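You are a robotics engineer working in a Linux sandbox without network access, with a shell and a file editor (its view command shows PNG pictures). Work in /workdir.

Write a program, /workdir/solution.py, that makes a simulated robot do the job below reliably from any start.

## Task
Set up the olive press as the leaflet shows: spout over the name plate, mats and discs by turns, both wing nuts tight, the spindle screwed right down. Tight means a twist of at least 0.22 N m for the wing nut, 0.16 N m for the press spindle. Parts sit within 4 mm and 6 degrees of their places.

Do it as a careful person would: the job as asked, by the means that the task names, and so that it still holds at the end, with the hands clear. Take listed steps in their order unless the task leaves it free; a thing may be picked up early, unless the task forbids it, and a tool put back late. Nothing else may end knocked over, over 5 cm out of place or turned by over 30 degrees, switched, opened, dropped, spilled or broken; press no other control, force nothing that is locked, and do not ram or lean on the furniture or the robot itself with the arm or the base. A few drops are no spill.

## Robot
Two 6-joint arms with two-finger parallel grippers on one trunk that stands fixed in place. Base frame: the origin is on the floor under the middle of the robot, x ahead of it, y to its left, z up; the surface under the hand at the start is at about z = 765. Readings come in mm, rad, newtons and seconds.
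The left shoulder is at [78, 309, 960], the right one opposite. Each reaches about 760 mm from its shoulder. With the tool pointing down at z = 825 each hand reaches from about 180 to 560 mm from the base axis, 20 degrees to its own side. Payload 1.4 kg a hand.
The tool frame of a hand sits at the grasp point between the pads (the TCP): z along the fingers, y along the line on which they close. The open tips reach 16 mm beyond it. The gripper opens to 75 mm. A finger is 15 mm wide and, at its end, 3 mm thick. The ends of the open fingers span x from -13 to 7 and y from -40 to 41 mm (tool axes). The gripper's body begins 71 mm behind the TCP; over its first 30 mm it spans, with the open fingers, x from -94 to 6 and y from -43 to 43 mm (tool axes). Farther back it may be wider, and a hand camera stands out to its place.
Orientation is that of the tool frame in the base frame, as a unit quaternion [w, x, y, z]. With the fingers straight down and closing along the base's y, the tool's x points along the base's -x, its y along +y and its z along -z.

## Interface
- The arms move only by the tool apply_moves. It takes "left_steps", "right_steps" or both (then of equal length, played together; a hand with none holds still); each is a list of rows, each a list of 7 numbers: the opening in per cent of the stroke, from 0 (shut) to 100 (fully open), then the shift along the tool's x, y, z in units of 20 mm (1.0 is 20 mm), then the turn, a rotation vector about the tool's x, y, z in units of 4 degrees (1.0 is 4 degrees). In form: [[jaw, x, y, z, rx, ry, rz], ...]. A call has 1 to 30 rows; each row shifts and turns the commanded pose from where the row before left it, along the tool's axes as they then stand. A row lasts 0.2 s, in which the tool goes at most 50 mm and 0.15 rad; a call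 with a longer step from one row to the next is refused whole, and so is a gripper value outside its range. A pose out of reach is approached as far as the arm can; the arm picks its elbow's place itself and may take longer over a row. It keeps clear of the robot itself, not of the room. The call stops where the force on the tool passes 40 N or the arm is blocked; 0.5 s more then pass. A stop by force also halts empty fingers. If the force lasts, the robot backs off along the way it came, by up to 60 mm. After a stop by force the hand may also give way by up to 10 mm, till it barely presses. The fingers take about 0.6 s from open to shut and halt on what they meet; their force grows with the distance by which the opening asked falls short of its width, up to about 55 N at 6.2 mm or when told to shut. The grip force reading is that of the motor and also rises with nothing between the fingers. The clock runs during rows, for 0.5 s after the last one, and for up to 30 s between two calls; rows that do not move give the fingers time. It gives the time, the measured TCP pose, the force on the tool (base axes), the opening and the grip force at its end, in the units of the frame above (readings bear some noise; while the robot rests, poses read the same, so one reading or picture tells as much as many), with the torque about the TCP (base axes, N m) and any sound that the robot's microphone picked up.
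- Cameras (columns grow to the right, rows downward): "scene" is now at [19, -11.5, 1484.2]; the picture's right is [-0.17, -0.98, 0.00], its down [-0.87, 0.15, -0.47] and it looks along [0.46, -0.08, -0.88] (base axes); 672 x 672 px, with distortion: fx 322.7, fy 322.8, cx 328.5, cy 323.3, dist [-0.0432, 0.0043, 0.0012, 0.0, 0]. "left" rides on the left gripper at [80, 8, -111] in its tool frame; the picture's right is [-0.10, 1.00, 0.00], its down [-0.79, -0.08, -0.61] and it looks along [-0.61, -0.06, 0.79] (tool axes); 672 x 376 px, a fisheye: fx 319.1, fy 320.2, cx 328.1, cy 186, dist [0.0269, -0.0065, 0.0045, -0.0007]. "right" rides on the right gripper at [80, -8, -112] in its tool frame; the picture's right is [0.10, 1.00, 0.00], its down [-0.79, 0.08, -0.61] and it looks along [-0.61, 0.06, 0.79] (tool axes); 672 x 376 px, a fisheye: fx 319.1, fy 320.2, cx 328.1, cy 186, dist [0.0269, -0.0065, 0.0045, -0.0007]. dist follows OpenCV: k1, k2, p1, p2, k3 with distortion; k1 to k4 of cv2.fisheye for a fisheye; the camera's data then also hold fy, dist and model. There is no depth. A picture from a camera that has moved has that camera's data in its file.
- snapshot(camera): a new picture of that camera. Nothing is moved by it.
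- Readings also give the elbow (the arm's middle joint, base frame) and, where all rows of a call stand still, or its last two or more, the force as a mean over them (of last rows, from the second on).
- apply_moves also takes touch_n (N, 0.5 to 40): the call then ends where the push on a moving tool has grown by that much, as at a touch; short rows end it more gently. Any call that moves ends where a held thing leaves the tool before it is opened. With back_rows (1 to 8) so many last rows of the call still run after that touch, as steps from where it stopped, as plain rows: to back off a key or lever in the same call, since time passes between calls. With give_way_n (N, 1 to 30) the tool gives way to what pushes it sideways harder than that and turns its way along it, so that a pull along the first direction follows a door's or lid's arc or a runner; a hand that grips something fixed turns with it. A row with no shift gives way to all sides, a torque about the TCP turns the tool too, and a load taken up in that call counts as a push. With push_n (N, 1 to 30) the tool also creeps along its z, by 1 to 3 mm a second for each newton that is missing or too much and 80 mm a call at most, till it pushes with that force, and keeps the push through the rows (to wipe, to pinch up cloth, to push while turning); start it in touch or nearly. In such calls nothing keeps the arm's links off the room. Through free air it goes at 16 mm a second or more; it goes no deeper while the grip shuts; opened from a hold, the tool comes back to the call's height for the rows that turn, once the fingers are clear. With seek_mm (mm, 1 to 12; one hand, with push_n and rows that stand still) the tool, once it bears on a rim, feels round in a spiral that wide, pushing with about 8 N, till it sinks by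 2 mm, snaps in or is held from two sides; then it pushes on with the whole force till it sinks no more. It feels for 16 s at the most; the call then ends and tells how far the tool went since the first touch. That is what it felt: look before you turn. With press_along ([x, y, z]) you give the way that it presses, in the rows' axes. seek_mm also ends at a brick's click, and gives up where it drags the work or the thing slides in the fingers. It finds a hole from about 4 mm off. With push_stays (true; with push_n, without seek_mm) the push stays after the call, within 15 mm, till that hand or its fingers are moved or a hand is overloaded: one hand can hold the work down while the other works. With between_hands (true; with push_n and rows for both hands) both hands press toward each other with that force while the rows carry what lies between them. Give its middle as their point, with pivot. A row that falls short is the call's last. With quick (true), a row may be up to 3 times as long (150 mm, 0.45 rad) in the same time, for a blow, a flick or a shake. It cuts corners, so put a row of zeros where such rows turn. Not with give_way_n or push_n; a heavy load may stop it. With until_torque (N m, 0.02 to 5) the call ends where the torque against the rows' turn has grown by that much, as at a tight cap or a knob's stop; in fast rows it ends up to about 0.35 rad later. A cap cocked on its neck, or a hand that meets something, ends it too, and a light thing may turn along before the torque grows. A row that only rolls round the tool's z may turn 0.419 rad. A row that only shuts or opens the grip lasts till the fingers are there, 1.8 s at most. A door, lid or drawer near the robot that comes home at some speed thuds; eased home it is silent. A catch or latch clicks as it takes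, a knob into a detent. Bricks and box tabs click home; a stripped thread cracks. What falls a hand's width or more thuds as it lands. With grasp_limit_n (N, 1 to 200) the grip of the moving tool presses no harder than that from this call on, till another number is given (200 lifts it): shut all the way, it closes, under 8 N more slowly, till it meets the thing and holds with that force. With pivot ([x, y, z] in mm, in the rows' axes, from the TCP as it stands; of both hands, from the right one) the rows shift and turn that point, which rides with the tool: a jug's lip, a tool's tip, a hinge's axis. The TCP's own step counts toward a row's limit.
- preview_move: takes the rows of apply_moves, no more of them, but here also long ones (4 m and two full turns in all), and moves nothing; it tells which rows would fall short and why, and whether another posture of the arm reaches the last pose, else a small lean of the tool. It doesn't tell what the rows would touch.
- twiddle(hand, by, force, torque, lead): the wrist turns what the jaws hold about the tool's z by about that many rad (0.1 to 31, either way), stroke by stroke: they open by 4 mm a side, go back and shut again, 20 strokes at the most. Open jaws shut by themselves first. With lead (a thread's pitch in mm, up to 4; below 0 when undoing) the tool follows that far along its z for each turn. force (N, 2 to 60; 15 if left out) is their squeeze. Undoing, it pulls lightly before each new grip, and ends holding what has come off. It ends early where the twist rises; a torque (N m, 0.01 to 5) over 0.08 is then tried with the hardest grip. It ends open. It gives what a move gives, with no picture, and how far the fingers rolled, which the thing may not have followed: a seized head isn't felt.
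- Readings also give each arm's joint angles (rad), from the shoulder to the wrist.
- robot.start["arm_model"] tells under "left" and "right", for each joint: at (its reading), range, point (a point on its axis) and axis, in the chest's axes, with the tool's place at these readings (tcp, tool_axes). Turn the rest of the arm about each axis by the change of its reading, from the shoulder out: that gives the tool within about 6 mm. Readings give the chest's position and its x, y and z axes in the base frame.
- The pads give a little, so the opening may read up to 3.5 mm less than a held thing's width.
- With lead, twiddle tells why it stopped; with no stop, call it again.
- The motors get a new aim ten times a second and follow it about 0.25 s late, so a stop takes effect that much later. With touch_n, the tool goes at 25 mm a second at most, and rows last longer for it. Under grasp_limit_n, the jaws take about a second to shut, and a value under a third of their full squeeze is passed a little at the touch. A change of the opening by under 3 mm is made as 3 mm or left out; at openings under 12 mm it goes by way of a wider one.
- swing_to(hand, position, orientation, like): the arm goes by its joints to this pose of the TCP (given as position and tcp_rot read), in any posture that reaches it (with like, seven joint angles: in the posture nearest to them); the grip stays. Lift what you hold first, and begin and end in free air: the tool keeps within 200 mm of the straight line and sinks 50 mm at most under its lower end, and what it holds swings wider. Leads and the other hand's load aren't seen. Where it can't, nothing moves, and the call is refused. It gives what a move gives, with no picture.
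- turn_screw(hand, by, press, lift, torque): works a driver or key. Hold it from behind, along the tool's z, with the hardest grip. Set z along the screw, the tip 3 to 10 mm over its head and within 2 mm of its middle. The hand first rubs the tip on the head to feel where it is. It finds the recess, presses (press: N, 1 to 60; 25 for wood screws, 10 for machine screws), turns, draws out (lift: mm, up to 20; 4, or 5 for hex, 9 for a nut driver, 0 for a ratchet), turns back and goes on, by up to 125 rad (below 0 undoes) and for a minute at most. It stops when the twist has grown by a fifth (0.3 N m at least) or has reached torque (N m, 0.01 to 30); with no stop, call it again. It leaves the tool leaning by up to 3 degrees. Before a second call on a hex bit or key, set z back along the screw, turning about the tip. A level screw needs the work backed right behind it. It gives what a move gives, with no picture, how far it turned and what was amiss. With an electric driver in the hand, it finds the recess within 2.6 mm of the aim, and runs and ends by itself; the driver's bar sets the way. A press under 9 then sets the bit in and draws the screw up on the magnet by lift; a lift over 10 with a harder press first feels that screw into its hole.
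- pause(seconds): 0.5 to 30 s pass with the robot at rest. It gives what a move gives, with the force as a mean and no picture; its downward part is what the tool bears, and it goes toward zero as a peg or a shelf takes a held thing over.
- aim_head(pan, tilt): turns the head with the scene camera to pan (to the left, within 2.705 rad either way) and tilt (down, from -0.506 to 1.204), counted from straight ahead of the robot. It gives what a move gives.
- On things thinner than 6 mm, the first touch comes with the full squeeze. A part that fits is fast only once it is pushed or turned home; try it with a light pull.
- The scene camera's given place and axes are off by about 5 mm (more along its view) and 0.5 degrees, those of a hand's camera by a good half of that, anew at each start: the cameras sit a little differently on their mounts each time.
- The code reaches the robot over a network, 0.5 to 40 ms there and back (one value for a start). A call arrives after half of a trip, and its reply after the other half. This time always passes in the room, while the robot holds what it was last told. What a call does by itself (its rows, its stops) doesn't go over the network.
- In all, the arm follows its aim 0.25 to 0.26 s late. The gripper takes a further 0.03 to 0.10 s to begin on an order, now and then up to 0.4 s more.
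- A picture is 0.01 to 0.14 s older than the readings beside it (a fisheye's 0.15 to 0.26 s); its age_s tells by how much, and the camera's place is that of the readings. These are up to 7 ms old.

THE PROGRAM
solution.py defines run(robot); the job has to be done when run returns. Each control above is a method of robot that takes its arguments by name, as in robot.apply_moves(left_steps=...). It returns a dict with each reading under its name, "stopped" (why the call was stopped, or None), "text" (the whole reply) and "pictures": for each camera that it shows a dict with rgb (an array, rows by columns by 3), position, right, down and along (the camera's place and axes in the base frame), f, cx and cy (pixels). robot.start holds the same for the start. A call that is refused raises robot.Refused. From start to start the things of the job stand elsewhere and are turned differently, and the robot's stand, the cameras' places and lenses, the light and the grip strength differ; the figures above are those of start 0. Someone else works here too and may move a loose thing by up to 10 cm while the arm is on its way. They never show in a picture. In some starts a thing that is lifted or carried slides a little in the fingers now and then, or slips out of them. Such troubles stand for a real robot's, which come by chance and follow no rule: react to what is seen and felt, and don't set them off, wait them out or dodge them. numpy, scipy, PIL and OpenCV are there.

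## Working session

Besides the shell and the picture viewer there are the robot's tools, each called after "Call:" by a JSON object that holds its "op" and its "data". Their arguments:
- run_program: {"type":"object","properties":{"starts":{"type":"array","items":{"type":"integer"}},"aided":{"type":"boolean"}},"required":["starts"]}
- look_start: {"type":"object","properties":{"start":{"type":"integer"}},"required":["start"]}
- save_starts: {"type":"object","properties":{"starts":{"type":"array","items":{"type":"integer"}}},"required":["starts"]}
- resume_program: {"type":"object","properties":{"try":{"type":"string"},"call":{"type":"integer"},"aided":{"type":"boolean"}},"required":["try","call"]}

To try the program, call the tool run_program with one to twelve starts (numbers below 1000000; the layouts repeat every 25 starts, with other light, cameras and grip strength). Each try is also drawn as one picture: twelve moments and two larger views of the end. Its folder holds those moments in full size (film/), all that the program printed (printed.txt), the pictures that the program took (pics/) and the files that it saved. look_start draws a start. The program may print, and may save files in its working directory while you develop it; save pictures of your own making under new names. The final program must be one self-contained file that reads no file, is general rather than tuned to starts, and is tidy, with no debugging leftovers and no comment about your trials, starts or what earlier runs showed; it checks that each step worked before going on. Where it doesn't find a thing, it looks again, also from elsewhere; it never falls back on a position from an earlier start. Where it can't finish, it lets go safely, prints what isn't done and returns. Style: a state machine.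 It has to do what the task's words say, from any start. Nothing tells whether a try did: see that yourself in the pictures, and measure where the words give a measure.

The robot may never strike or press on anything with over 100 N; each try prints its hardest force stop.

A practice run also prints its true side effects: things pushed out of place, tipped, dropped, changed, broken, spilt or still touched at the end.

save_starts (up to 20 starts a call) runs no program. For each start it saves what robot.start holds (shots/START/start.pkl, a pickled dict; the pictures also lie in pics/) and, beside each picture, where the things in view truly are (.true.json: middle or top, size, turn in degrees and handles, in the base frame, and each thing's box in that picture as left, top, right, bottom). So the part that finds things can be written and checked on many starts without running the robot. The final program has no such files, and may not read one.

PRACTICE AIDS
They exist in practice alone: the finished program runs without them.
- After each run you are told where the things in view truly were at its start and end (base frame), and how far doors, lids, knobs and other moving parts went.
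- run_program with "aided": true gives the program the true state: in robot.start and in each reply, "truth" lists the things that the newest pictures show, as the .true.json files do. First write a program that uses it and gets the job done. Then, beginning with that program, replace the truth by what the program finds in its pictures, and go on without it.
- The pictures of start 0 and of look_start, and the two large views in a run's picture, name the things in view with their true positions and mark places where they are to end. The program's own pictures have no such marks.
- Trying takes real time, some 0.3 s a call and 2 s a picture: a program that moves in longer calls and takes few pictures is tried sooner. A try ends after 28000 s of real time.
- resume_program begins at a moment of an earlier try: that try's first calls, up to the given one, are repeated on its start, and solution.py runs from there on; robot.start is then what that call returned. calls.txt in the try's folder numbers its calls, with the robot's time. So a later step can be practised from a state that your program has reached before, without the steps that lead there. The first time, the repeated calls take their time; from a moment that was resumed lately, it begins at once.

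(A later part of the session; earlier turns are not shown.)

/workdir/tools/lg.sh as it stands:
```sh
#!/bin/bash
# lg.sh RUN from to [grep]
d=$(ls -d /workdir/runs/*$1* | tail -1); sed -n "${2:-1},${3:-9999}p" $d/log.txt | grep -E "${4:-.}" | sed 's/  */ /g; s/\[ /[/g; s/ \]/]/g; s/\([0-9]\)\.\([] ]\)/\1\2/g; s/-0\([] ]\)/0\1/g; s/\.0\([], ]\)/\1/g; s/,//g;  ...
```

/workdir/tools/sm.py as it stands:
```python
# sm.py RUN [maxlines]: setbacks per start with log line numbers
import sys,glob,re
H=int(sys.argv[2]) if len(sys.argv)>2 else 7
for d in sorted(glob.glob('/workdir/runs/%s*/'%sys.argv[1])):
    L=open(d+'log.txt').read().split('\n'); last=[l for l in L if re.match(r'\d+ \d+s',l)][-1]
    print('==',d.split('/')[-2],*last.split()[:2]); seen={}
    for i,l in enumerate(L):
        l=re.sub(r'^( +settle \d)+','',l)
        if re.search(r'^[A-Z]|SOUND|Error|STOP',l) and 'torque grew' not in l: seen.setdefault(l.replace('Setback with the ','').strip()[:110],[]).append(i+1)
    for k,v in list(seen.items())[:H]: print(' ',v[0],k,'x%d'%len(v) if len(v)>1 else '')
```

View /workdir/tmp/m.png

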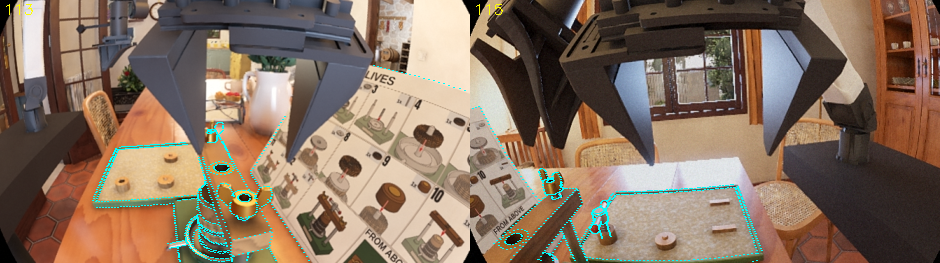

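```bash
cd /workdir && export W=100; tools/lg.sh 025_start71 22 46 '^[0-9]+ .*(PICK|SET|FIT)|pan|^[A-Z]|closed'; echo; tools/lg.sh 025_start71 176 188;  tools/lg.sh 025_start71 188 345 'found|PICK|SET'| head -8; tools/lg.sh 025_start71 343 400 | head -14; python tools/sm.py 025_start71 20 | tail -5
```

```text
 [6]l pan 0.83/263 d0.6/1.5 [329.6 259.8 773.5] y-71 t0.1 T [326 273] z773 y-158 t0 LOW tray 0.22/34
 closed 54.8 miss [-0.8 -0.1 1]
 [7]l pan 0.69/230 d1.7/14 [328.1 258.7 797] y-57 t0.4 T [324 272] z796 y-156 t0
26 360s CARRY pan 
Setback with the pan: stopped in row 4 (left hand): the held thing left the tool; the commanded pose
27 368s RECOVER pan 
28 369s LOCATE pan 
31 375s LOCATE pan 
 found pan [336.1 270.2 773.9] y-70 t0.2
31 379s PICK pan left w58 o66 p30 h-85
 [9]l pan 0.83/261 d0.9/2.1 [336.8 270.6 773.6] y-72 t0.1 T [333 284] z773 y-159 t0 LOW tray 0.21/41
 closed 54.7 miss [0.5 0.3 1.5]
 [10]l pan 0.70/231 d0.9/16.5 [336.2 268.7 797.3] y-56 t0.1 T [331 282] z797 y-154 t0
40 398s CARRY pan 
42 410s SET_DOWN pan left w56 o72 p30 h-32
 [11]l pan 0.66/230 d2.5/1.3 [322.4 -53.7 794.1] y-1 t0.4 T [309 -52] z794 y-99 t1 LOW leaflet 0.19/
 [12]l pan 0.78/274 d0.4/0.9 [322 -55.1 764.9] y-1 t0.1 T [308 -54] z765 y-98 t0 LOW leaflet 0.20/73
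47 420s PICK pan right w58 o74 p15 h-16
 [13]r pan 0.06/273 d0.1/0 [322 -55 765] y-1 t0.1 T [309 -124] z765 y-96 t0 LOW pan 0.06/273
Setback with the pan: it is not where it was.
51 428s RECOVER pan 
51 428s LOCATE pan 

346 1278s CARRY nut 
348 1285s FIT nut right w20 o36 p34 h63
 [77]r nut 0.35/42 d3.4/7.8 [510.1 10.3 933.3] y48 t3 T [513 13] z932 y40 t1 LOW leaflet 0.14/60
 [78]l nut 0.00/0 d0.3/0 [510 10.1 933.4] y47 t3 T [513 13] z932 y40 t1
 settle 4 lower True mouth [0 0 1] from [1 -0.6 1.3] to [1.8 1.3 1.1]
 wind r 60 tz -0.05 open 18.7
 thread True [516.9 13.5 927.9] y-20 t1.8
 SOUND 362 heard: thud
363 1401s INSPECT nut 
 [79]l nut 0.04/41 d0.0/0 [516.9 13.5 927.9] y-20 t1.8 T [618 86] z756 y123 t79 LOW nut 0.04/41
 [80]r nut 0.01/57 d0.0/0 [516.9 13.5 927.9] y-20 t1.8 T [618 86] z756 y123 t79 LOW nut 0.01/57
Setback with the nut: it is not on its seat.
365 1406s RECOVER nut 
 found nut [605.3 77.4 779] y119 t84.7
386 1483s PICK nut right w19 o35 p35 h7
 closed 40.6 miss [0.3 0.8 -2.2]
 wind r 80 tz 0.05 open 40.6
 [130]r nut 0.42/57 d0.1/2.3 [509.9 15.7 918.9] y63 t0.1 T [511 15] z919 y-118 t0 LOW leaflet 0.15/5
681 2790s SCREW nut right w19 o35 p44 h84
Setback with the nut: something is in the fingers' way.
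686 2800s RECOVER nut 
 [131]r nut 0.44/57 d0.3/0.1 [510.1 15.7 918.6] y63 t0.1 T [511 15] z919 y-118 t0 LOW leaflet 0.19/5
688 2802s SCREW nut right w19 o35 p45 h86
 closed 18.8 miss [0.2 -0.4 -0.5]
 wind r 103 tz 0.04 open 18.8
 [132]r nut 0.39/69 d0.4/1.9 [510 15.5 918.4] y-41 t0.1 T [511 15] z919 y140 t0 LOW leaflet 0.08/41
700 2855s SCREW nut right w41 o57 p54 h50
 closed 40.6 miss [0.4 -0.2 -0.7]
 wind r 79 tz 0.06 open 40.6
  183 SOUND 362 heard: thud 
  187 nut: it is not on its seat. 
  347 nut: something is in the fingers' way. 
  381 nut: no grip takes it to its seat. x14
  463 Not done: nut, spindle. 
```

```bash
cd /workdir && export W=100; tools/lg.sh 025_start66 46 60; tools/lg.sh 025_start66 60 100 '^[0-9]+ .*(PICK|SET|FIT)|lower'; echo; tools/lg.sh 025_start55 148 175 | grep -v -E 'CARRY|RECOV'
```

```text
63 451s CARRY pan 
64 458s FIT pan right w57 o65 p29 h17
 [19]r pan 0.65/239 d1.0/1.6 [541.2 -11.3 813.3] y0 t1.7 T [541 6] z811 y-179 t1
 [20]l pan 0.55/99 d0.1/0.1 [541.2 -11.3 813.3] y0 t1.7 T [541 6] z811 y-179 t1
 settle 4 lower False mouth [0 0 5.6] from [-8.2 1.6 2.2] to [-6 5.4 3.8]
 [21]r pan 0.64/242 d0.7/1.4 [543.8 -14.2 808.7] y1 t1.7 T [543 3] z806 y-177 t2
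 [22]l pan 0.55/99 d0.2/0 [543.7 -14.3 808.6] y1 t1.7 T [543 3] z806 y-177 t2
 settle 4 lower False mouth [0 0 5.6] from [-7.5 -0.7 2.4] to [-6.9 0.8 5.4]
 [23]r pan 0.65/249 d0.7/4 [545 -17.5 809.6] y1 t2.4 T [544 -1] z807 y-177 t3
 [24]l pan 0.58/93 d0.1/0 [544.9 -17.6 809.6] y1 t2.3 T [544 -1] z807 y-177 t3
 settle 4 lower False mouth [0 -0.5 5.6] from [-6.9 -1.1 2] to [-6.9 -2.1 6.3]
 [25]r pan 0.66/255 d0.9/4.9 [545.3 -18 805.4] y1 t3.4 T [544 -1] z802 y-177 t3
 [26]l pan 0.59/105 d0.2/0.1 [545.2 -18.1 805.2] y1 t3.3 T [544 -1] z802 y-177 t3
Setback with the pan: a pose is out of the right arm's reach.
104 561s RECOVER pan 
106 571s SET_DOWN pan right w57 o65 p21 h11
111 581s PICK pan right w58 o74 p30 h4
158 690s PICK pan right w58 o66 p30 h-20

 [68]r nut 0.41/32 d0.3/23.8 [546.2 -260.8 795.9] y-3 t1.7 T [547 -261] z796 y-26 t1 LOW nut 0.15/35
311 1228s FIT nut right w20 o36 p49 h64
 [69]r nut 0.25/34 d0.9/0.2 [541.9 66.8 938.2] y110 t0.4 T [544 67] z938 y86 t1 LOW leaflet 0.09/55
 [70]r nut 0.26/28 d5.8/30 [539.4 61.7 939.1] y110 t30.3 T [544 67] z938 y86 t1 LOW leaflet 0.08/55
Setback with the nut: it does not show between the fingers.
316 1250s FIT nut right w20 o36 p78 h64
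 [71]r nut 0.20/34 d0.4/0.1 [541.8 69.9 933.7] y110 t0.8 T [544 71] z924 y90 t30 LOW nut 0.20/34
 [72]r nut 0.42/24 d4.8/31.8 [544.2 73.7 935.4] y110 t31.1 T [544 71] z924 y90 t30
 [73]l nut 0.42/9 d0.5/0.7 [544.5 74.1 935.6] y110 t31 T [544 71] z924 y90 t30
 settle 4 lower True mouth [0 0 1] from [0.3 -0.5 -0.2] to [1 -1.3 0.9]
 wind r 60 tz 0.04 open 18.8
 thread True [544.6 66 926] y51 t0.6
332 1405s INSPECT nut 
 [74]l nut 0.36/37 d3.0/2.5 [543.6 66.2 923.2] y49 t1.5 T [545 69] z925 y26 t0
 [75]r nut 0.26/66 d0.1/0 [543.6 66.2 923.3] y49 t1.5 T [545 69] z925 y26 t0
 [76]l nut 0.39/56 d1.2/23.6 [543.4 68 924.4] y26 t0.9 T [545 69] z925 y26 t0 LOW leaflet 0.06/65
 [77]l nut 0.54/56 d0.9/0.5 [543.2 68.7 925.2] y26 t0.4 T [545 69] z925 y26 t0 LOW leaflet 0.15/90
340 1425s SCREW nut left w19 o35 p55 h3
 closed 18.8 miss [1 1.8 0.7]
 wind l 96 tz 0.04 open 18.8
 [78]l nut 0.49/69 d0.8/1.2 [542.9 67.8 925] y-71 t0.1 T [545 69] z925 y-69 t0 LOW leaflet 0.12/93
352 1477s SCREW nut left w41 o57 p55 h20
 closed 40.3 miss [-0.1 2.3 -0.3]
 wind l 109 tz 0.05 open 40.3
 [79]l nut 0.52/55 d0.5/1.5 [543 68.1 924.6] y2 t0.3 T [545 69] z924 y-177 t0 LOW leaflet 0.15/90
```

```bash
cd /workdir && wc -l src/*.py tmp/harness.py && cat src/10_geom.py src/20_shape.py src/25_parts.py src/27_handling.py
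```

```text
   170 src/10_geom.py
   173 src/20_shape.py
   191 src/25_parts.py
    91 src/27_handling.py
   195 src/30_view.py
    68 src/32_search.py
    75 src/35_hand.py
   177 src/40_arm.py
   136 src/50_world.py
   117 src/55_find.py
   119 src/60_plan.py
   141 src/65_moves.py
    78 src/70_skills.py
   370 src/80_job.py
    88 tmp/harness.py
  2189 total
import collections
import contextlib
import copy
import functools
import itertools

import cv2
import numpy as np
from scipy.linalg import block_diag
from scipy.spatial import ConvexHull, Delaunay
from scipy.spatial.transform import Rotation

UP = np.array([0.0, 0.0, 1.0])
DOWN_POSE = np.diag([-1.0, 1.0, -1.0])
PAD = (1.0, 0.0, 7.0)


class Setback(Exception):
    """A step did not work; the state machine looks again and goes on from what it sees."""


class Interrupted(Setback):
    """A move ended early."""


def unit(v):
    v = np.asarray(v, float)
    return v / (np.linalg.norm(v, axis=-1, keepdims=True) + 1e-12)


def rot(vec):
    return cv2.Rodrigues(np.array(vec, float))[0]


def rotvec(R):
    return Rotation.from_matrix(R).as_rotvec()


def rot_z(a):
    return rot([0.0, 0.0, a])


def pose(R=None, p=(0.0, 0.0, 0.0)):
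    T = np.eye(4)
    if R is not None:
        T[:3, :3] = R
    T[:3, 3] = p
    return T


def inv(T):
    return pose(T[:3, :3].T, -T[:3, :3].T @ T[:3, 3])


def apply(T, pts):
    return np.asarray(pts, float) @ T[:3, :3].T + T[:3, 3]


def moved(T, shift):
    return pose(p=shift) @ T


def raised(T, dz):
    return moved(T, dz * UP)


def turned(angle, p=(0.0, 0.0, 0.0)):
    return pose(rot_z(angle), p)


def yaw_of(T):
    return np.arctan2(T[1, 0] - T[0, 1], T[0, 0] + T[1, 1])


def tilt_of(T):
    return np.degrees(np.arccos(np.clip(T[2, 2], -1, 1)))


def level(T):
    return turned(yaw_of(T), T[:3, 3])


def headings(first, last, step, rest=np.eye(4)):
    return np.array([turned(np.radians(a)) @ rest for a in np.arange(first, last, step)])


def grasp(centre, heading, pitch, lean=0.0, pad=PAD):
    """The tool's pose with this point of its pads at the centre and its fingers pitched toward the heading."""
    R = rot_z(np.radians(heading)) @ rot([np.radians(lean), 0, 0]) @ rot([0, -np.radians(pitch), 0]) @ DOWN_POSE
    return pose(R, np.array(centre, float) - R @ pad)


def nudged(T, x):
    """The pose shifted by x[:3] and turned about its own origin by x[3:], in the room's axes."""
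    return pose(rot(x[3:]) @ T[:3, :3], T[:3, 3] + x[:3])


def difference(A, B):
    """The x for which nudged(B, x) is A."""
    return np.r_[A[:3, 3] - B[:3, 3], rotvec(A[:3, :3] @ B[:3, :3].T)]


def spread(shift, rise, tilt, turn):
    """The covariance of a pose, from mm sideways and upward and degrees of tilt and turn."""
    return np.diag(np.r_[shift, shift, rise, np.radians([tilt, tilt, turn])] ** 2)


FIXED = spread(1e-4, 1e-4, 1e-5, 1e-5)


def wrap(a, period=2 * np.pi):
    return (a + period / 2) % period - period / 2


# ------------------------------------------------------------------ kinematics

UPPER, FORE, FORE_RISE, WRIST_LINK = 264.0, 252.24, np.arctan2(60.0, 245.0), 74.0
WRIST_IN_TOOL = np.array([-44.0, 0.0, -166.3])
LIMITS = np.array([[-2.58, 2.58], [-1.535, 2.059], [0.035, 3.054], [-1.535, 1.535], [-1.535, 1.535], [-2.059, 2.059]])


def shoulder(hand):
    return np.array([60.0, 300.0 if hand == "left" else -300.0, 960.0])


def joints_for(hand, T):
    """Joint angles (yaw, shoulder, elbow, pitch, sway, roll) and the spare reach in mm, for one pose or many."""
    wx, wy, wz = np.moveaxis(T[..., :3, :3] @ WRIST_IN_TOOL + T[..., :3, 3] - shoulder(hand), -1, 0)
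    yaw = np.arctan2(wy, wx)
    c, s = np.cos(yaw)[..., None], np.sin(yaw)[..., None]
    ahead, aside = c * T[..., 0, :3] + s * T[..., 1, :3], c * T[..., 1, :3] - s * T[..., 0, :3]
    lean = np.arctan2(ahead[..., 2], -T[..., 2, 2])
    sway, roll = np.arcsin(np.clip(aside[..., 2], -1, 1)), np.arctan2(-aside[..., 0], aside[..., 1])
    r, h = np.hypot(wx, wy) - 20.0 - WRIST_LINK * np.sin(lean), wz + WRIST_LINK * np.cos(lean)
    d, rise = np.hypot(r, h), np.arctan2(h, r)
    a = np.arccos(np.clip((UPPER ** 2 + d * d - FORE ** 2) / (2 * UPPER * d), -1, 1))
    b = np.arccos(np.clip((FORE ** 2 + d * d - UPPER ** 2) / (2 * FORE * d), -1, 1))
    lift, elbow = np.pi / 2 - rise - a, FORE_RISE + a + b
    return np.stack([yaw, lift, elbow, np.pi - lean - lift - elbow, sway, roll], -1), UPPER + FORE - d


def ease_of(q, spare):
    """How far postures are from the arm's limits, in mm of reach or degrees; below zero too near them."""
    margin = np.degrees(np.minimum(q - LIMITS[:, 0], LIMITS[:, 1] - q).min(-1)) - 3.0
    return np.minimum(np.minimum(spare - 4.0, margin), np.degrees(q[..., 1] + 0.75))


def arm_frames(hand, q):
    """The tool's pose for these joint angles, and each joint's point and axis."""
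    R = rot_z(q[0])
    side = R[:, 1]
    p0 = shoulder(hand)
    p1 = p0 + 20.0 * R[:, 0]
    p2 = p1 + R @ [UPPER * np.sin(q[1]), 0.0, UPPER * np.cos(q[1])]
    rise = FORE_RISE - q[1] - q[2] + np.pi / 2
    p3 = p2 + R @ [FORE * np.cos(rise), 0.0, FORE * np.sin(rise)]
    R = R @ rot([0.0, q[1] + q[2] + q[3] - np.pi, 0.0])
    wrist = p3 - WRIST_LINK * R[:, 2]
    sway_axis = R[:, 0]
    R = R @ rot([q[4], 0.0, 0.0])
    roll_axis = R[:, 2]
    R = R @ rot_z(q[5]) @ DOWN_POSE
    points = np.array([p0, p1, p2, p3, wrist, wrist])
    axes = np.array([UP, side, side, side, sway_axis, roll_axis])
    return pose(R, wrist - R @ WRIST_IN_TOOL), points, axes


def jacobian(hand, q, at):
    _, points, axes = arm_frames(hand, q)
    return np.vstack([np.cross(axes, at - points).T, axes.T])


# ------------------------------------------------------------------ shapes

# Colour steps from a part's own side of an edge outward, in (light, red-green, yellow-blue); the shorter, the less sure.
ANY, GREEN, RED, YELLOW, LIGHT, DARK = (0, 0, 0), (0, 1, 0), (0, -1, 0), (0, 0, -1), (-1, 0, 0), (1, 0, 0)
GOLDEN = (0, 0, -0.5)


class Shape:
    """A rigid thing: the edges that show in a picture and the solids that fill space."""

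    def __init__(self, spacing=3.0, faintness=1.0):
        self.spacing, self.faintness = spacing, faintness
        self.edges = np.zeros((0, 17))
        self.balls = []
        self.solids = []
        self.sockets = {}

    def _add(self, pts, tangent, out, hint=ANY, fillet=0.0, span=45.0, rim=1.0, crease=1.0):
        rows = np.zeros((len(pts), 17))
        rows[:, 0:3], rows[:, 3:6], rows[:, 6:9], rows[:, 9:12] = pts, tangent, unit(out), hint
        rows[:, 12], rows[:, 13], rows[:, 14], rows[:, 15] = fillet, np.radians(span), rim, crease
        rows[:, 16] = self.edges[-1, 16] + 1 if len(self.edges) else 0
        self.edges = np.vstack([self.edges, rows])

    def _along(self, a, b):
        a, b = np.asarray(a, float), np.asarray(b, float)
        n = max(2, round(np.linalg.norm(b - a) / self.spacing))
        s = (np.arange(n) + 0.5) / n
        return s, a + s[:, None] * (b - a), (b - a) / n

    def line(self, a, b, out, **kind):
        _, pts, tangent = self._along(a, b)
        self._add(pts, tangent, out, **kind)

    def rod(self, a, b, ra, rb=None, **kind):
        s, pts, tangent = self._along(a, b)
        radius = ra + s * ((ra if rb is None else rb) - ra)
        self._add(pts, tangent, tangent, fillet=radius, span=180.0, crease=0.0, **kind)

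    def circle(self, r, z, out, at=(0.0, 0.0), **kind):
        n = max(20, round(2 * np.pi * r / self.spacing))
        a = 2 * np.pi * np.arange(n) / n
        radial = np.c_[np.cos(a), np.sin(a), 0 * a]
        self._add([*at, z] + r * radial, np.cross(UP, radial) * 2 * np.pi * r / n, out[0] * radial + out[1] * UP, **kind)

    def box_edges(self, lo, hi, fillet=0.0, **kind):
        middle, half = np.add(lo, hi) / 2, np.subtract(hi, lo) / 2 - fillet
        for axis in range(3):
            for signs in ((1, 1), (1, -1), (-1, 1), (-1, -1)):
                out, run = np.insert(np.array(signs, float), axis, 0.0), np.eye(3)[axis]
                self.line(middle + (out - run) * half, middle + (out + run) * half, out, fillet=fillet, **kind)

    def ball(self, centre, r, hint=ANY):
        self.balls.append((np.asarray(centre, float), r, hint))

    def box(self, lo, hi):
        self.solids.append((pose(p=np.add(lo, hi) / 2), np.subtract(hi, lo) / 2, None))

    def tube(self, r, z0, z1, at=(0.0, 0.0), bore=0.0):
        self.solids.append((pose(p=(*at, (z0 + z1) / 2)), np.array([r, r, (z1 - z0) / 2]), bore))

    def beads(self):
        """Rows of centre and radius of small balls that line the thing's edges."""
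        thin = self.edges[self.edges[:, 12] < 9]
        return np.vstack([thin[:, [0, 1, 2, 12]], *[np.r_[centre, r] for centre, r, _ in self.balls]])

    def sphere(self):
        """The middle and radius of a ball that holds the thing."""
        middle = (self.edges[:, :3].min(0) + self.edges[:, :3].max(0)) / 2
        return middle, np.linalg.norm(self.beads[:, :3] - middle, axis=1).max() + 7

    def core(self):
        """Points strewn through the solids."""
        pts = np.random.default_rng(0).uniform(self.beads[:, :3].min(0) - 6, self.beads[:, :3].max(0) + 6, (4000, 3))
        return pts[self.distance(pts) < -1][:80]

    def distance(self, pts):
        """How far points lie outside the solids; below zero inside."""
        best = np.full(pts.shape[:-1], np.inf)
        for T, half, bore in self.solids:
            p = (pts - T[:3, 3]) @ T[:3, :3]
            if bore is None:
                d = np.abs(p) - half
            else:
                r = np.hypot(p[..., 0], p[..., 1])
                d = np.stack([np.maximum(r - half[0], bore - r if bore else -np.inf), np.abs(p[..., 2]) - half[2]], -1)
            best = np.minimum(best, np.linalg.norm(np.maximum(d, 0), axis=-1) + np.minimum(d.max(-1), 0))
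        return best

    def hides(self, eye, pts, grow):
        """Which points the solids, grown by that much, hide from the eye."""
        hidden = np.zeros(len(pts), bool)
        for T, half, bore in self.solids:
            o, d = (eye - T[:3, 3]) @ T[:3, :3], (pts - eye) @ T[:3, :3] + 1e-9
            a, b = (-half - grow - o) / d, (half + grow - o) / d
            near, far = np.minimum(a, b).max(1).clip(0), np.maximum(a, b).min(1).clip(None, 1)
            if bore is not None:
                speed = d[:, 0] ** 2 + d[:, 1] ** 2
                closest = -(d[:, :2] @ o[:2]) / speed
                miss = o[:2] @ o[:2] - closest ** 2 * speed
                chord = np.sqrt(np.maximum((half[0] + grow) ** 2 - miss, 0) / speed)
                near, far = np.maximum(near, closest - chord), np.minimum(far, closest + chord)
                if bore:
                    chord = np.sqrt(np.maximum((bore - grow) ** 2 - miss, 0) / speed)
                    far = np.where((near > closest - chord) & (far < closest + chord), near, far)
            hidden |= near < far
        return hidden

    def seen_from(self, eye):
        """Rows of point, tangent, outward direction, colour hint, weight and curve number."""
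        e = self.edges
        t = unit(e[:, 3:6])
        to_eye = eye - e[:, :3]
        to_eye -= np.sum(to_eye * t, 1)[:, None] * t
        lift = np.clip(e[:, 12] / (np.linalg.norm(to_eye, axis=1) + 1e-9), 0, 1)[:, None]
        to_eye = unit(to_eye)
        found = []

        def keep(chosen, normal, weight):
            rows = np.c_[e[:, :3] + e[:, 12:13] * normal, e[:, 3:6], normal, e[:, 9:12], weight, e[:, 16]]
            found.append(rows[chosen & (weight > 0)])

        for sign in (1, -1):
            normal = sign * np.cross(t, to_eye) * np.sqrt(1 - lift ** 2) + to_eye * lift
            keep((np.sum(normal * e[:, 6:9], 1) > np.cos(e[:, 13])) & (lift[:, 0] < 0.9), normal, e[:, 14])
        keep((np.sum(to_eye * e[:, 6:9], 1) > np.sin(e[:, 13])) | (e[:, 13] == 0), e[:, 6:9], e[:, 15])
        for k, (centre, r, hint) in enumerate(self.balls):
            sight = unit(eye - centre)
            u = unit(np.cross(sight, [0.3, 0.5, 0.8]))
            a = np.linspace(0, 2 * np.pi, 20, endpoint=False)[:, None]
            normal = np.cos(a) * u + np.sin(a) * np.cross(sight, u)
            found.append(np.c_[centre + r * normal, np.cross(sight, normal) * r * 0.31, normal,
                               np.tile([*hint, 1.5, e[-1, 16] + 1 + k], (20, 1))])
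        return np.vstack(found)


class Body:
    """A shape at a pose, in the room or on the tool of the arm that holds it."""

    def __init__(self, name, shape, T):
        self.name, self.shape, self.local, self.holder = name, shape, np.array(T, float), None

    @property
    def T(self):
        return self.holder.T @ self.local if self.holder else self.local

    @T.setter
    def T(self, T):
        self.local = inv(self.holder.T) @ T if self.holder else T

    @property
    def p(self):
        return self.T[:3, 3]

    @property
    def core(self):
        return apply(self.T, self.shape.core)

    @property
    def axes(self):
        """Takes a shift and a turn of the local pose into the room's axes."""
        return np.kron(np.eye(2), self.holder.T[:3, :3]) if self.holder else np.eye(6)

    def shift(self, x):
        self.local = nudged(self.local, x)

    def copy(self, T=None):
        return Body(self.name, self.shape, self.T if T is None else T)


# ------------------------------------------------------------------ the press and its parts
# Sizes are in mm. Each origin lies in the middle of the part's foot, with z up as it is fitted.

TABLE = 765.0
FELT, PEDESTAL = 8.0, 20.0
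BASE_TOP, POST_Y, POST_SHOULDER, POST_TOP = 32.5, 75.0, 132.0, 162.0
PAN_PLATFORM, PIN_LENGTH = 14.0, 72.0
HANDLE_Z = 51.0
PAINTED, UNSEEN = dict(span=0.0, rim=0.0), dict(rim=0.0, crease=0.0)


def tray_shape(pedestals=(), rails=(), **sockets):
    s = Shape(6.0)
    for out, reach, length in (((1, 0, 0), 120, 144), ((-1, 0, 0), 120, 144), ((0, 1, 0), 150, 114), ((0, -1, 0), 150, 114)):
        out = np.array(out, float)
        run = np.cross(UP, out) * length
        for r, z, normal, weight in ((reach - 0.4, 11.6, UP + out, 1.0), (reach - 5.2, 11.6, UP - out, 1.0),
                                     (reach - 0.4, 1.4, out - UP, 0.4), (reach - 5.3, 8.3, -out - UP, 0.4)):
            s.line(out * r + run + UP * z, out * r - run + UP * z, normal, hint=GREEN, crease=0.0, fillet=0.5, rim=weight)
        ends = [out * (reach - 5.5) - run * 1.03, out * (reach - 0.2) + run * 1.03 + 11.8 * UP]
        s.box(np.min(ends, 0), np.max(ends, 0))
    s.box((-119, -149, 0), (119, 149, FELT))
    s.spacing = 4.0
    for at in pedestals:
        s.circle(18, PEDESTAL, (1, 1), at, **UNSEEN)
        s.tube(17.8, 0, PEDESTAL - 0.2, at)
        s.tube(4.5, 0, PEDESTAL + 4, at)
    for name, (at, r, top, bore) in sockets.items():
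        s.sockets[name] = (*at, FELT)
        s.circle(r, top, (1, 1), at)
        s.circle(r, FELT, (1, -1), at, hint=YELLOW)
        s.circle(bore, top, (-1, 0), at, hint=LIGHT, **PAINTED)
        s.rod((*at, FELT + 1), (*at, top - 1), r)
        s.tube(r - 0.1, 0, top - 0.1, at, bore + 0.1)
    for x, y in rails:
        s.box_edges((x - 6, y - 20, FELT), (x + 6, y + 20, 16), **UNSEEN)
        s.box((x - 5.8, y - 19.8, 0), (x + 5.8, y + 19.8, 15.8))
    return s


def leaflet_shape():
    s = Shape(8.0)
    top = np.array([151.0, 0.0, 265.0])
    side = np.array([0.0, 210.0, 0.0])
    for a, b, out in ((-side, side, -top), (top - side, top + side, top), (side, top + side, side), (-side, top - side, -side)):
        s.line(a, b, out, hint=GREEN, **PAINTED)
    s.solids.append((pose(rot([0, np.arctan2(top[0], top[2]), 0]), top / 2 + [2, 0, 0]), np.array([1.5, 209, np.linalg.norm(top) / 2]), None))
    return s


def base_shape():
    s = Shape(4.0)
    s.box_edges((-60, -105.1, 2.8), (60, 105.1, 32.7), fillet=6.4, hint=GREEN, crease=0.0)
    s.box((-58, -103, 5), (58, 103, 30.5))
    s.box((-53, -98, 5), (53, 98, 32.6))
    s.box((-60.2, -50, 8), (0, 50, 27))
    s.circle(39.3, 38, (-1, 1))
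    s.circle(45, 38, (1, 1), rim=0.3, crease=0.3)
    s.tube(44.5, 30, 37.8, bore=39.6)
    plate = [(-60.2, -43.1, 9), (-60.2, 43.1, 9), (-60.2, 43.1, 26), (-60.2, -43.1, 26)]
    for i, out in enumerate(((0, 0, -1), (0, 1, 0), (0, 0, 1), (0, -1, 0))):
        s.line(plate[i], plate[(i + 1) % 4], out, hint=LIGHT, **PAINTED)
    s.spacing = 2.5
    for y in (-POST_Y, POST_Y):
        s.rod((0, y, 50), (0, y, 130), 7.05)
        s.rod((0, y, 134), (0, y, 160), 4.1, rim=0.6)
        s.circle(7.0, 131.5, (1, 1), (0, y))
        s.circle(3.85, POST_TOP, (1, 1), (0, y))
        s.tube(10, 30, 41, (0, y))
        s.tube(7, 30, 131.5, (0, y))
        s.tube(4.1, 131, POST_TOP, (0, y))
    return s


def pan_shape():
    s = Shape()
    s.circle(47.15, 20.4, (1, 1))
    s.circle(43.55, 20.4, (-1, 1))
    s.circle(30.1, 13.75, (1, 1))
    s.circle(7.0, 13.75, (-1, 1))
    s.rod((0, 0, 6), (0, 0, 20), 47.1)
    s.rod((-49, 0, 11.5), (-72, 0, 9.0), 3.1, rim=2.0)
    s.tube(47, 4, 20.3, bore=43.7)
    s.tube(30, 0, 13.6, bore=7.2)
    s.tube(44, 0, 5)
    s.box((-76, -2, 8.5), (-47, 2, 12))
    return s


def pin_shape():
    s = Shape(2.0)
    s.rod((0, 0, 3), (0, 0, PIN_LENGTH - 3), 5.85)
    s.circle(4.15, PIN_LENGTH + 0.2, (1, 1), rim=2.5)
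    s.circle(4.15, -0.2, (1, -1), rim=2.5)
    s.tube(5.8, 3, PIN_LENGTH - 3)
    s.tube(4.1, 0, PIN_LENGTH)
    return s


def disc_shape():
    s = Shape()
    s.circle(28.85, 3.9, (1, 1), fillet=1.2, crease=0.5)
    s.circle(28.85, 1.1, (1, -1), fillet=1.2, crease=0.5)
    s.circle(6.45, 5.05, (-1, 1))
    s.tube(29.5, 0.3, 4.6, bore=6.7)
    return s


def mat_shape():
    s = Shape(faintness=1.7)
    s.circle(28.75, 10.7, (1, 1), fillet=1.15, crease=0.0)
    s.circle(28.75, 1.5, (1, -1), fillet=1.15, crease=0.0)
    s.circle(6.55, 11.9, (-1, 0), hint=LIGHT, **PAINTED)
    s.circle(21.4, 11.8, (-1, 0), hint=RED, **PAINTED)
    s.circle(23.9, 11.8, (1, 0), hint=RED, **PAINTED)
    s.tube(29.2, 0.5, 11.5, bore=6.8)
    return s


def block_shape():
    s = Shape()
    s.circle(27.3, 0.3, (1, -1))
    s.circle(27.8, 22.1, (0.92, 0.38), span=22.5)
    s.circle(24.6, 25.1, (0.38, 0.92), span=22.5, crease=0.3)
    s.rod((0, 0, 1), (0, 0, 21), 27.8)
    s.circle(14.05, 26.1, (1, 0), hint=YELLOW, **PAINTED)
    s.circle(6.5, 0, (-1, 0), hint=LIGHT, crease=3.0, **PAINTED)
    s.tube(27.3, 0.6, 21.9, bore=6.6)
    s.tube(24.3, 20, 24.9)
    s.tube(13.8, 20, 25.9)
    return s


def beam_shape():
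    s = Shape(4.0)
    s.box_edges((-16, -97, 0), (16, 97, 20), fillet=0.45)
    s.edges[s.edges[:, 4] != 0, 14:16] = 0.4
    s.box((-15.7, -96.7, 0.3), (15.7, 96.7, 19.7))
    for y, r in ((-POST_Y, 5.0), (POST_Y, 5.0), (0.0, 7.9)):
        for z in (0, 20):
            s.circle(r, z, (-1, 0), (0, y), hint=LIGHT, crease=2.0, **PAINTED)
    s.circle(13.4, 20, (1, 0), **PAINTED)
    return s


def nut_shape():
    s = Shape(2.0, 1.15)
    s.circle(10.45, 0, (1, -1), hint=GOLDEN)
    s.circle(9.3, 11, (1, 1), hint=GOLDEN, crease=0.0)
    s.circle(4.55, 11, (-1, 0), hint=GOLDEN, **PAINTED)
    s.rod((0, 0, 0), (0, 0, 11), 10.45, 9.3, hint=GOLDEN)
    s.tube(9.1, 0, 10.9, bore=4.7)
    s.tube(9.7, 0.2, 4, bore=5.0)
    wing = [(11.0, 2.8), (18.1, 10.2), (19.4, 15.3), (18.0, 20.4), (15.0, 21.2), (11.5, 19.2), (8.6, 11.5)]
    for side in (1, -1):
        for (x0, z0), (x1, z1) in zip(wing, wing[1:]):
            out = unit([side * (z1 - z0), 0, x0 - x1])
            for y in (1, -1):
                s.line((side * x0, 1.3 * y, z0), (side * x1, 1.3 * y, z1), out + [0, y, 0], fillet=0.8, crease=0.0, hint=GOLDEN)
            s.line((side * x1, -1.3, z1), (side * x1, 1.3, z1), (side * (x1 - 15), 0, z1 - 15), fillet=0.8, span=27.0, crease=0.0, hint=GOLDEN)
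        s.solids.append((pose(rot([np.pi / 2, 0, 0]), (side * 15.3, 0, 16.6)), np.array([4.7, 4.7, 1.9]), 0.0))
        s.box((side * 12 - 3, -1.9, 8), (side * 12 + 3, 1.9, 13))
    return s


def spindle_shape():
    s = Shape(2.0)
    for side in (1, -1):
        s.rod((side * 13, 0, HANDLE_Z), (side * 32, 0, HANDLE_Z), 5.5)
        s.ball((side * 38.6, 0, HANDLE_Z), 7.1, RED)
        s.solids.append((pose(rot([0, np.pi / 2, 0]), (side * 38.6, 0, HANDLE_Z)), np.array([6.4, 6.4, 3.0]), 0.0))
    s.solids.append((pose(rot([0, np.pi / 2, 0]), (0, 0, HANDLE_Z)), np.array([5.3, 5.3, 43.0]), 0.0))
    s.rod((0, 0, 42), (0, 0, 58), 12.2)
    s.circle(12.2, 58, (0.92, 0.38), span=22.5)
    s.circle(9.2, 61, (0.38, 0.92), span=22.5)
    s.circle(12.2, 41.2, (1, -1))
    s.rod((0, 0, 5), (0, 0, 40), 7.6, rim=0.5)
    s.circle(5.0, -0.2, (1, -1))
    s.tube(11.8, 41.5, 57.8)
    s.tube(8.8, 57, 60.7)
    s.tube(7.0, 4, 44)
    s.tube(4.8, 0.2, 5)
    return s


TRAYS = (tray_shape([(65, -5), (65, 95), (-35, 5), (-35, 100)], pin=((70, -95), 14.8, 25.6, 7.15)),
         tray_shape([(-70, -5)], [(-45, -100), (45, -100)], spindle=((-60, 100), 16.4, 29.8, 9.0)))
SHAPES = dict(tray=tray_shape(), leaflet=leaflet_shape(), base=base_shape(), pan=pan_shape(), pin=pin_shape(), disc=disc_shape(),
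              mat=mat_shape(), block=block_shape(), beam=beam_shape(), nut=nut_shape(), spindle=spindle_shape())


# ------------------------------------------------------------------ how each part lies and is held

Grip = collections.namedtuple("Grip", "T width cost firm", defaults=(0.0, False))
Rest = collections.namedtuple("Rest", "T evidence period step steady", defaults=(1, 1, True))
Part = collections.namedtuple("Part", "weight squeeze tint turns rests grips twist", defaults=(0,))
Thread = collections.namedtuple("Thread", "lead length torque grips")
Step = collections.namedtuple("Step", "name y z onto mouth drop", defaults=(0.0,))

ROUND, TWOFOLD = headings(0, 360, 10), headings(0, 360, 180)
SHALLOW = ((PAD, 0.0), ((1.0, 0.0, 9.5), 2.0), ((4.0, 0.0, 10.5), 4.0))
# Colours beside the felt's, as logarithms of red over green and green over blue, and how far each may be off.
STEEL, WOOD, STRAW, BRASS = (-0.01, -0.05, 0.13, 0.17), (0.22, 0.27, 0.15, 0.22), (0.15, 0.25, 0.13, 0.17), (0.26, 0.7, 0.18, 0.32)


def tipped(about_x, about_y, middle):
    """The turn of a part about a point of its axis, in degrees."""
    return raised(pose(rot(np.radians([about_x, about_y, 0]))) @ pose(p=-middle * UP), middle)


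def lying(about_x, about_y, middle, height):
    return raised(tipped(about_x, about_y, middle), height - middle)


def round_grips(width, heights, ways=(0,)):
    return [Grip(grasp((0, 0, z), heading, pitch), width, 0.5 * abs(z - heights[0]) + 0.05 * pitch)
            for z in heights for heading in ways for pitch in range(0, 51, 5)]


def pin_grips():
    return [Grip(grasp((0, 0, 52), 0, pitch, pad=pad), 12, cost + 0.04 * pitch)
            for pitch in range(20, 101, 5) for pad, cost in SHALLOW]


def block_grips():
    return round_grips(55.5, (14,)) + [Grip(grasp((0, 0, 12), 0, pitch), 55.5, 3) for pitch in range(60, 360, 10)]


def beam_grips():
    return [Grip(tipped(0, face, 10) @ grasp((0, y, z), 90, pitch), width, cost + (y / 45) ** 2 + 0.02 * abs(pitch - 20))
            for face, z, width, cost in ((0, 12, 32, 0), (90, 14, 20, 2), (180, 12, 32, 0), (270, 14, 20, 2))
            for y in range(-80, 81, 20) for pitch in range(-30, 81, 10)]


def nut_grips(pitches, ends_cost):
    return [Grip(grasp((0, 0, z), heading, pitch), width, cost + 0.05 * abs(pitch), firm) for pitch in pitches
            for z, heading, width, cost, firm in ((12, 22.5, 19.5, 0, True), (12, -22.5, 19.5, 0, True), (16.5, 90, 41, ends_cost, False))]


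def fallen_nut_grips():
    return [Grip(grasp((0, 0, 15), 90, pitch, pad=pad), 41, 8 + cost) for pitch in range(60, 301, 10) for pad, cost in SHALLOW]


def handle_grips():
    hub = [Grip(grasp((0, 0, 52), heading, pitch), 24, 0.1 * abs(heading) + 0.04 * abs(pitch), True)
           for heading in (0, 15, -15) for pitch in range(-10, 56, 5)]
    return hub + [Grip(grasp((x, 0, HANDLE_Z), 0, pitch, lean, (-1, 0, 8.5)), 12, 2 + 0.02 * abs(pitch) + 0.02 * abs(lean))
                  for x in (23, -23) for pitch in range(-20, 51, 10) for lean in range(-60, 61, 15)]


def shaft_grips():
    return [Grip(grasp((0, 0, z), 90, pitch, pad=(0, 0, 8)), 15, 2 + 0.03 * abs(abs(pitch) - 90))
            for pitch, z in ((70, 16), (80, 18), (90, 20), (100, 22), (110, 24), (120, 25), (-70, 29), (-80, 30), (-90, 31), (-100, 29))]


UPRIGHT = np.eye(4)
PARTS = dict(
    pan=Part(1.8, 40, STEEL, UPRIGHT[None], [Rest(UPRIGHT, 22, 360, 30)], round_grips(58, (17, 18.5), range(0, 360, 15)), 24),
    mat=Part(0.25, 25, STRAW, ROUND, [Rest(UPRIGHT, 10)], round_grips(59, (9.5, 11, 12.5))),
    spindle=Part(1.2, 45, STEEL, TWOFOLD, [Rest(UPRIGHT, 10, 180, 10, False), Rest(lying(91, 0, 50, 12.3), 10, 360, 10)],
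                 handle_grips() + shaft_grips(), 20),
    nut=Part(0.3, 25, BRASS, TWOFOLD, [Rest(UPRIGHT, 4, 180, 15), Rest(lying(95, 0, 6, 9.5), 6, 360, 15)],
             nut_grips(range(-10, 51, 5), 8) + fallen_nut_grips()),
    block=Part(0.6, 30, WOOD, ROUND, [Rest(UPRIGHT, 10), Rest(tipped(0, 180, 13), 11), Rest(lying(0, 90, 13, 27.5), 14, 360, 15)],
               block_grips()),
    beam=Part(1.0, 50, WOOD, TWOFOLD,
              [Rest(UPRIGHT, 16, 180, 5), Rest(lying(0, 90, 10, 16), 16, 360, 5), Rest(tipped(0, 180, 10), 16, 180, 5)], beam_grips()),
    disc=Part(1.0, 30, STEEL, ROUND, [Rest(UPRIGHT, 11)], round_grips(59, (5, 7, 8, 9, 10, 11))),
    pin=Part(0.5, 50, STEEL, np.vstack([ROUND, ROUND @ tipped(180, 0, PIN_LENGTH / 2)]),
             [Rest(UPRIGHT, 12, steady=False), Rest(lying(0, 90, PIN_LENGTH / 2, 6), 20, 180, 10)], pin_grips()))
THREADS = dict(nut=Thread(1.5, 9.0, 0.62, nut_grips(range(20, 56, 5), 0)), spindle=Thread(4.0, 25.0, 0.52, handle_grips()))

# The leaflet's order: each part's seat over the base, the thing that it goes onto, the height of that one's mouth,
# and how far over its seat the part is let go.
STEPS = (Step("pan", 0, 32.4, "base", 38), Step("pin", 0, 35.9, "pan", PAN_PLATFORM),
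         Step("mat", 0, 46.4, "pin", PIN_LENGTH, 2), Step("disc", 0, 59.4, "pin", PIN_LENGTH, 6),
         Step("mat", 0, 64.4, "pin", PIN_LENGTH, 2), Step("disc", 0, 77.4, "pin", PIN_LENGTH, 6),
         Step("mat", 0, 82.4, "pin", PIN_LENGTH, 2), Step("block", 0, 95.4, "pin", PIN_LENGTH),
         Step("beam", 0, POST_SHOULDER, "base", POST_TOP), Step("nut", POST_Y, 161, "base", POST_TOP),
         Step("nut", -POST_Y, 161, "base", POST_TOP), Step("spindle", 0, 146.5, "beam", 20))
```

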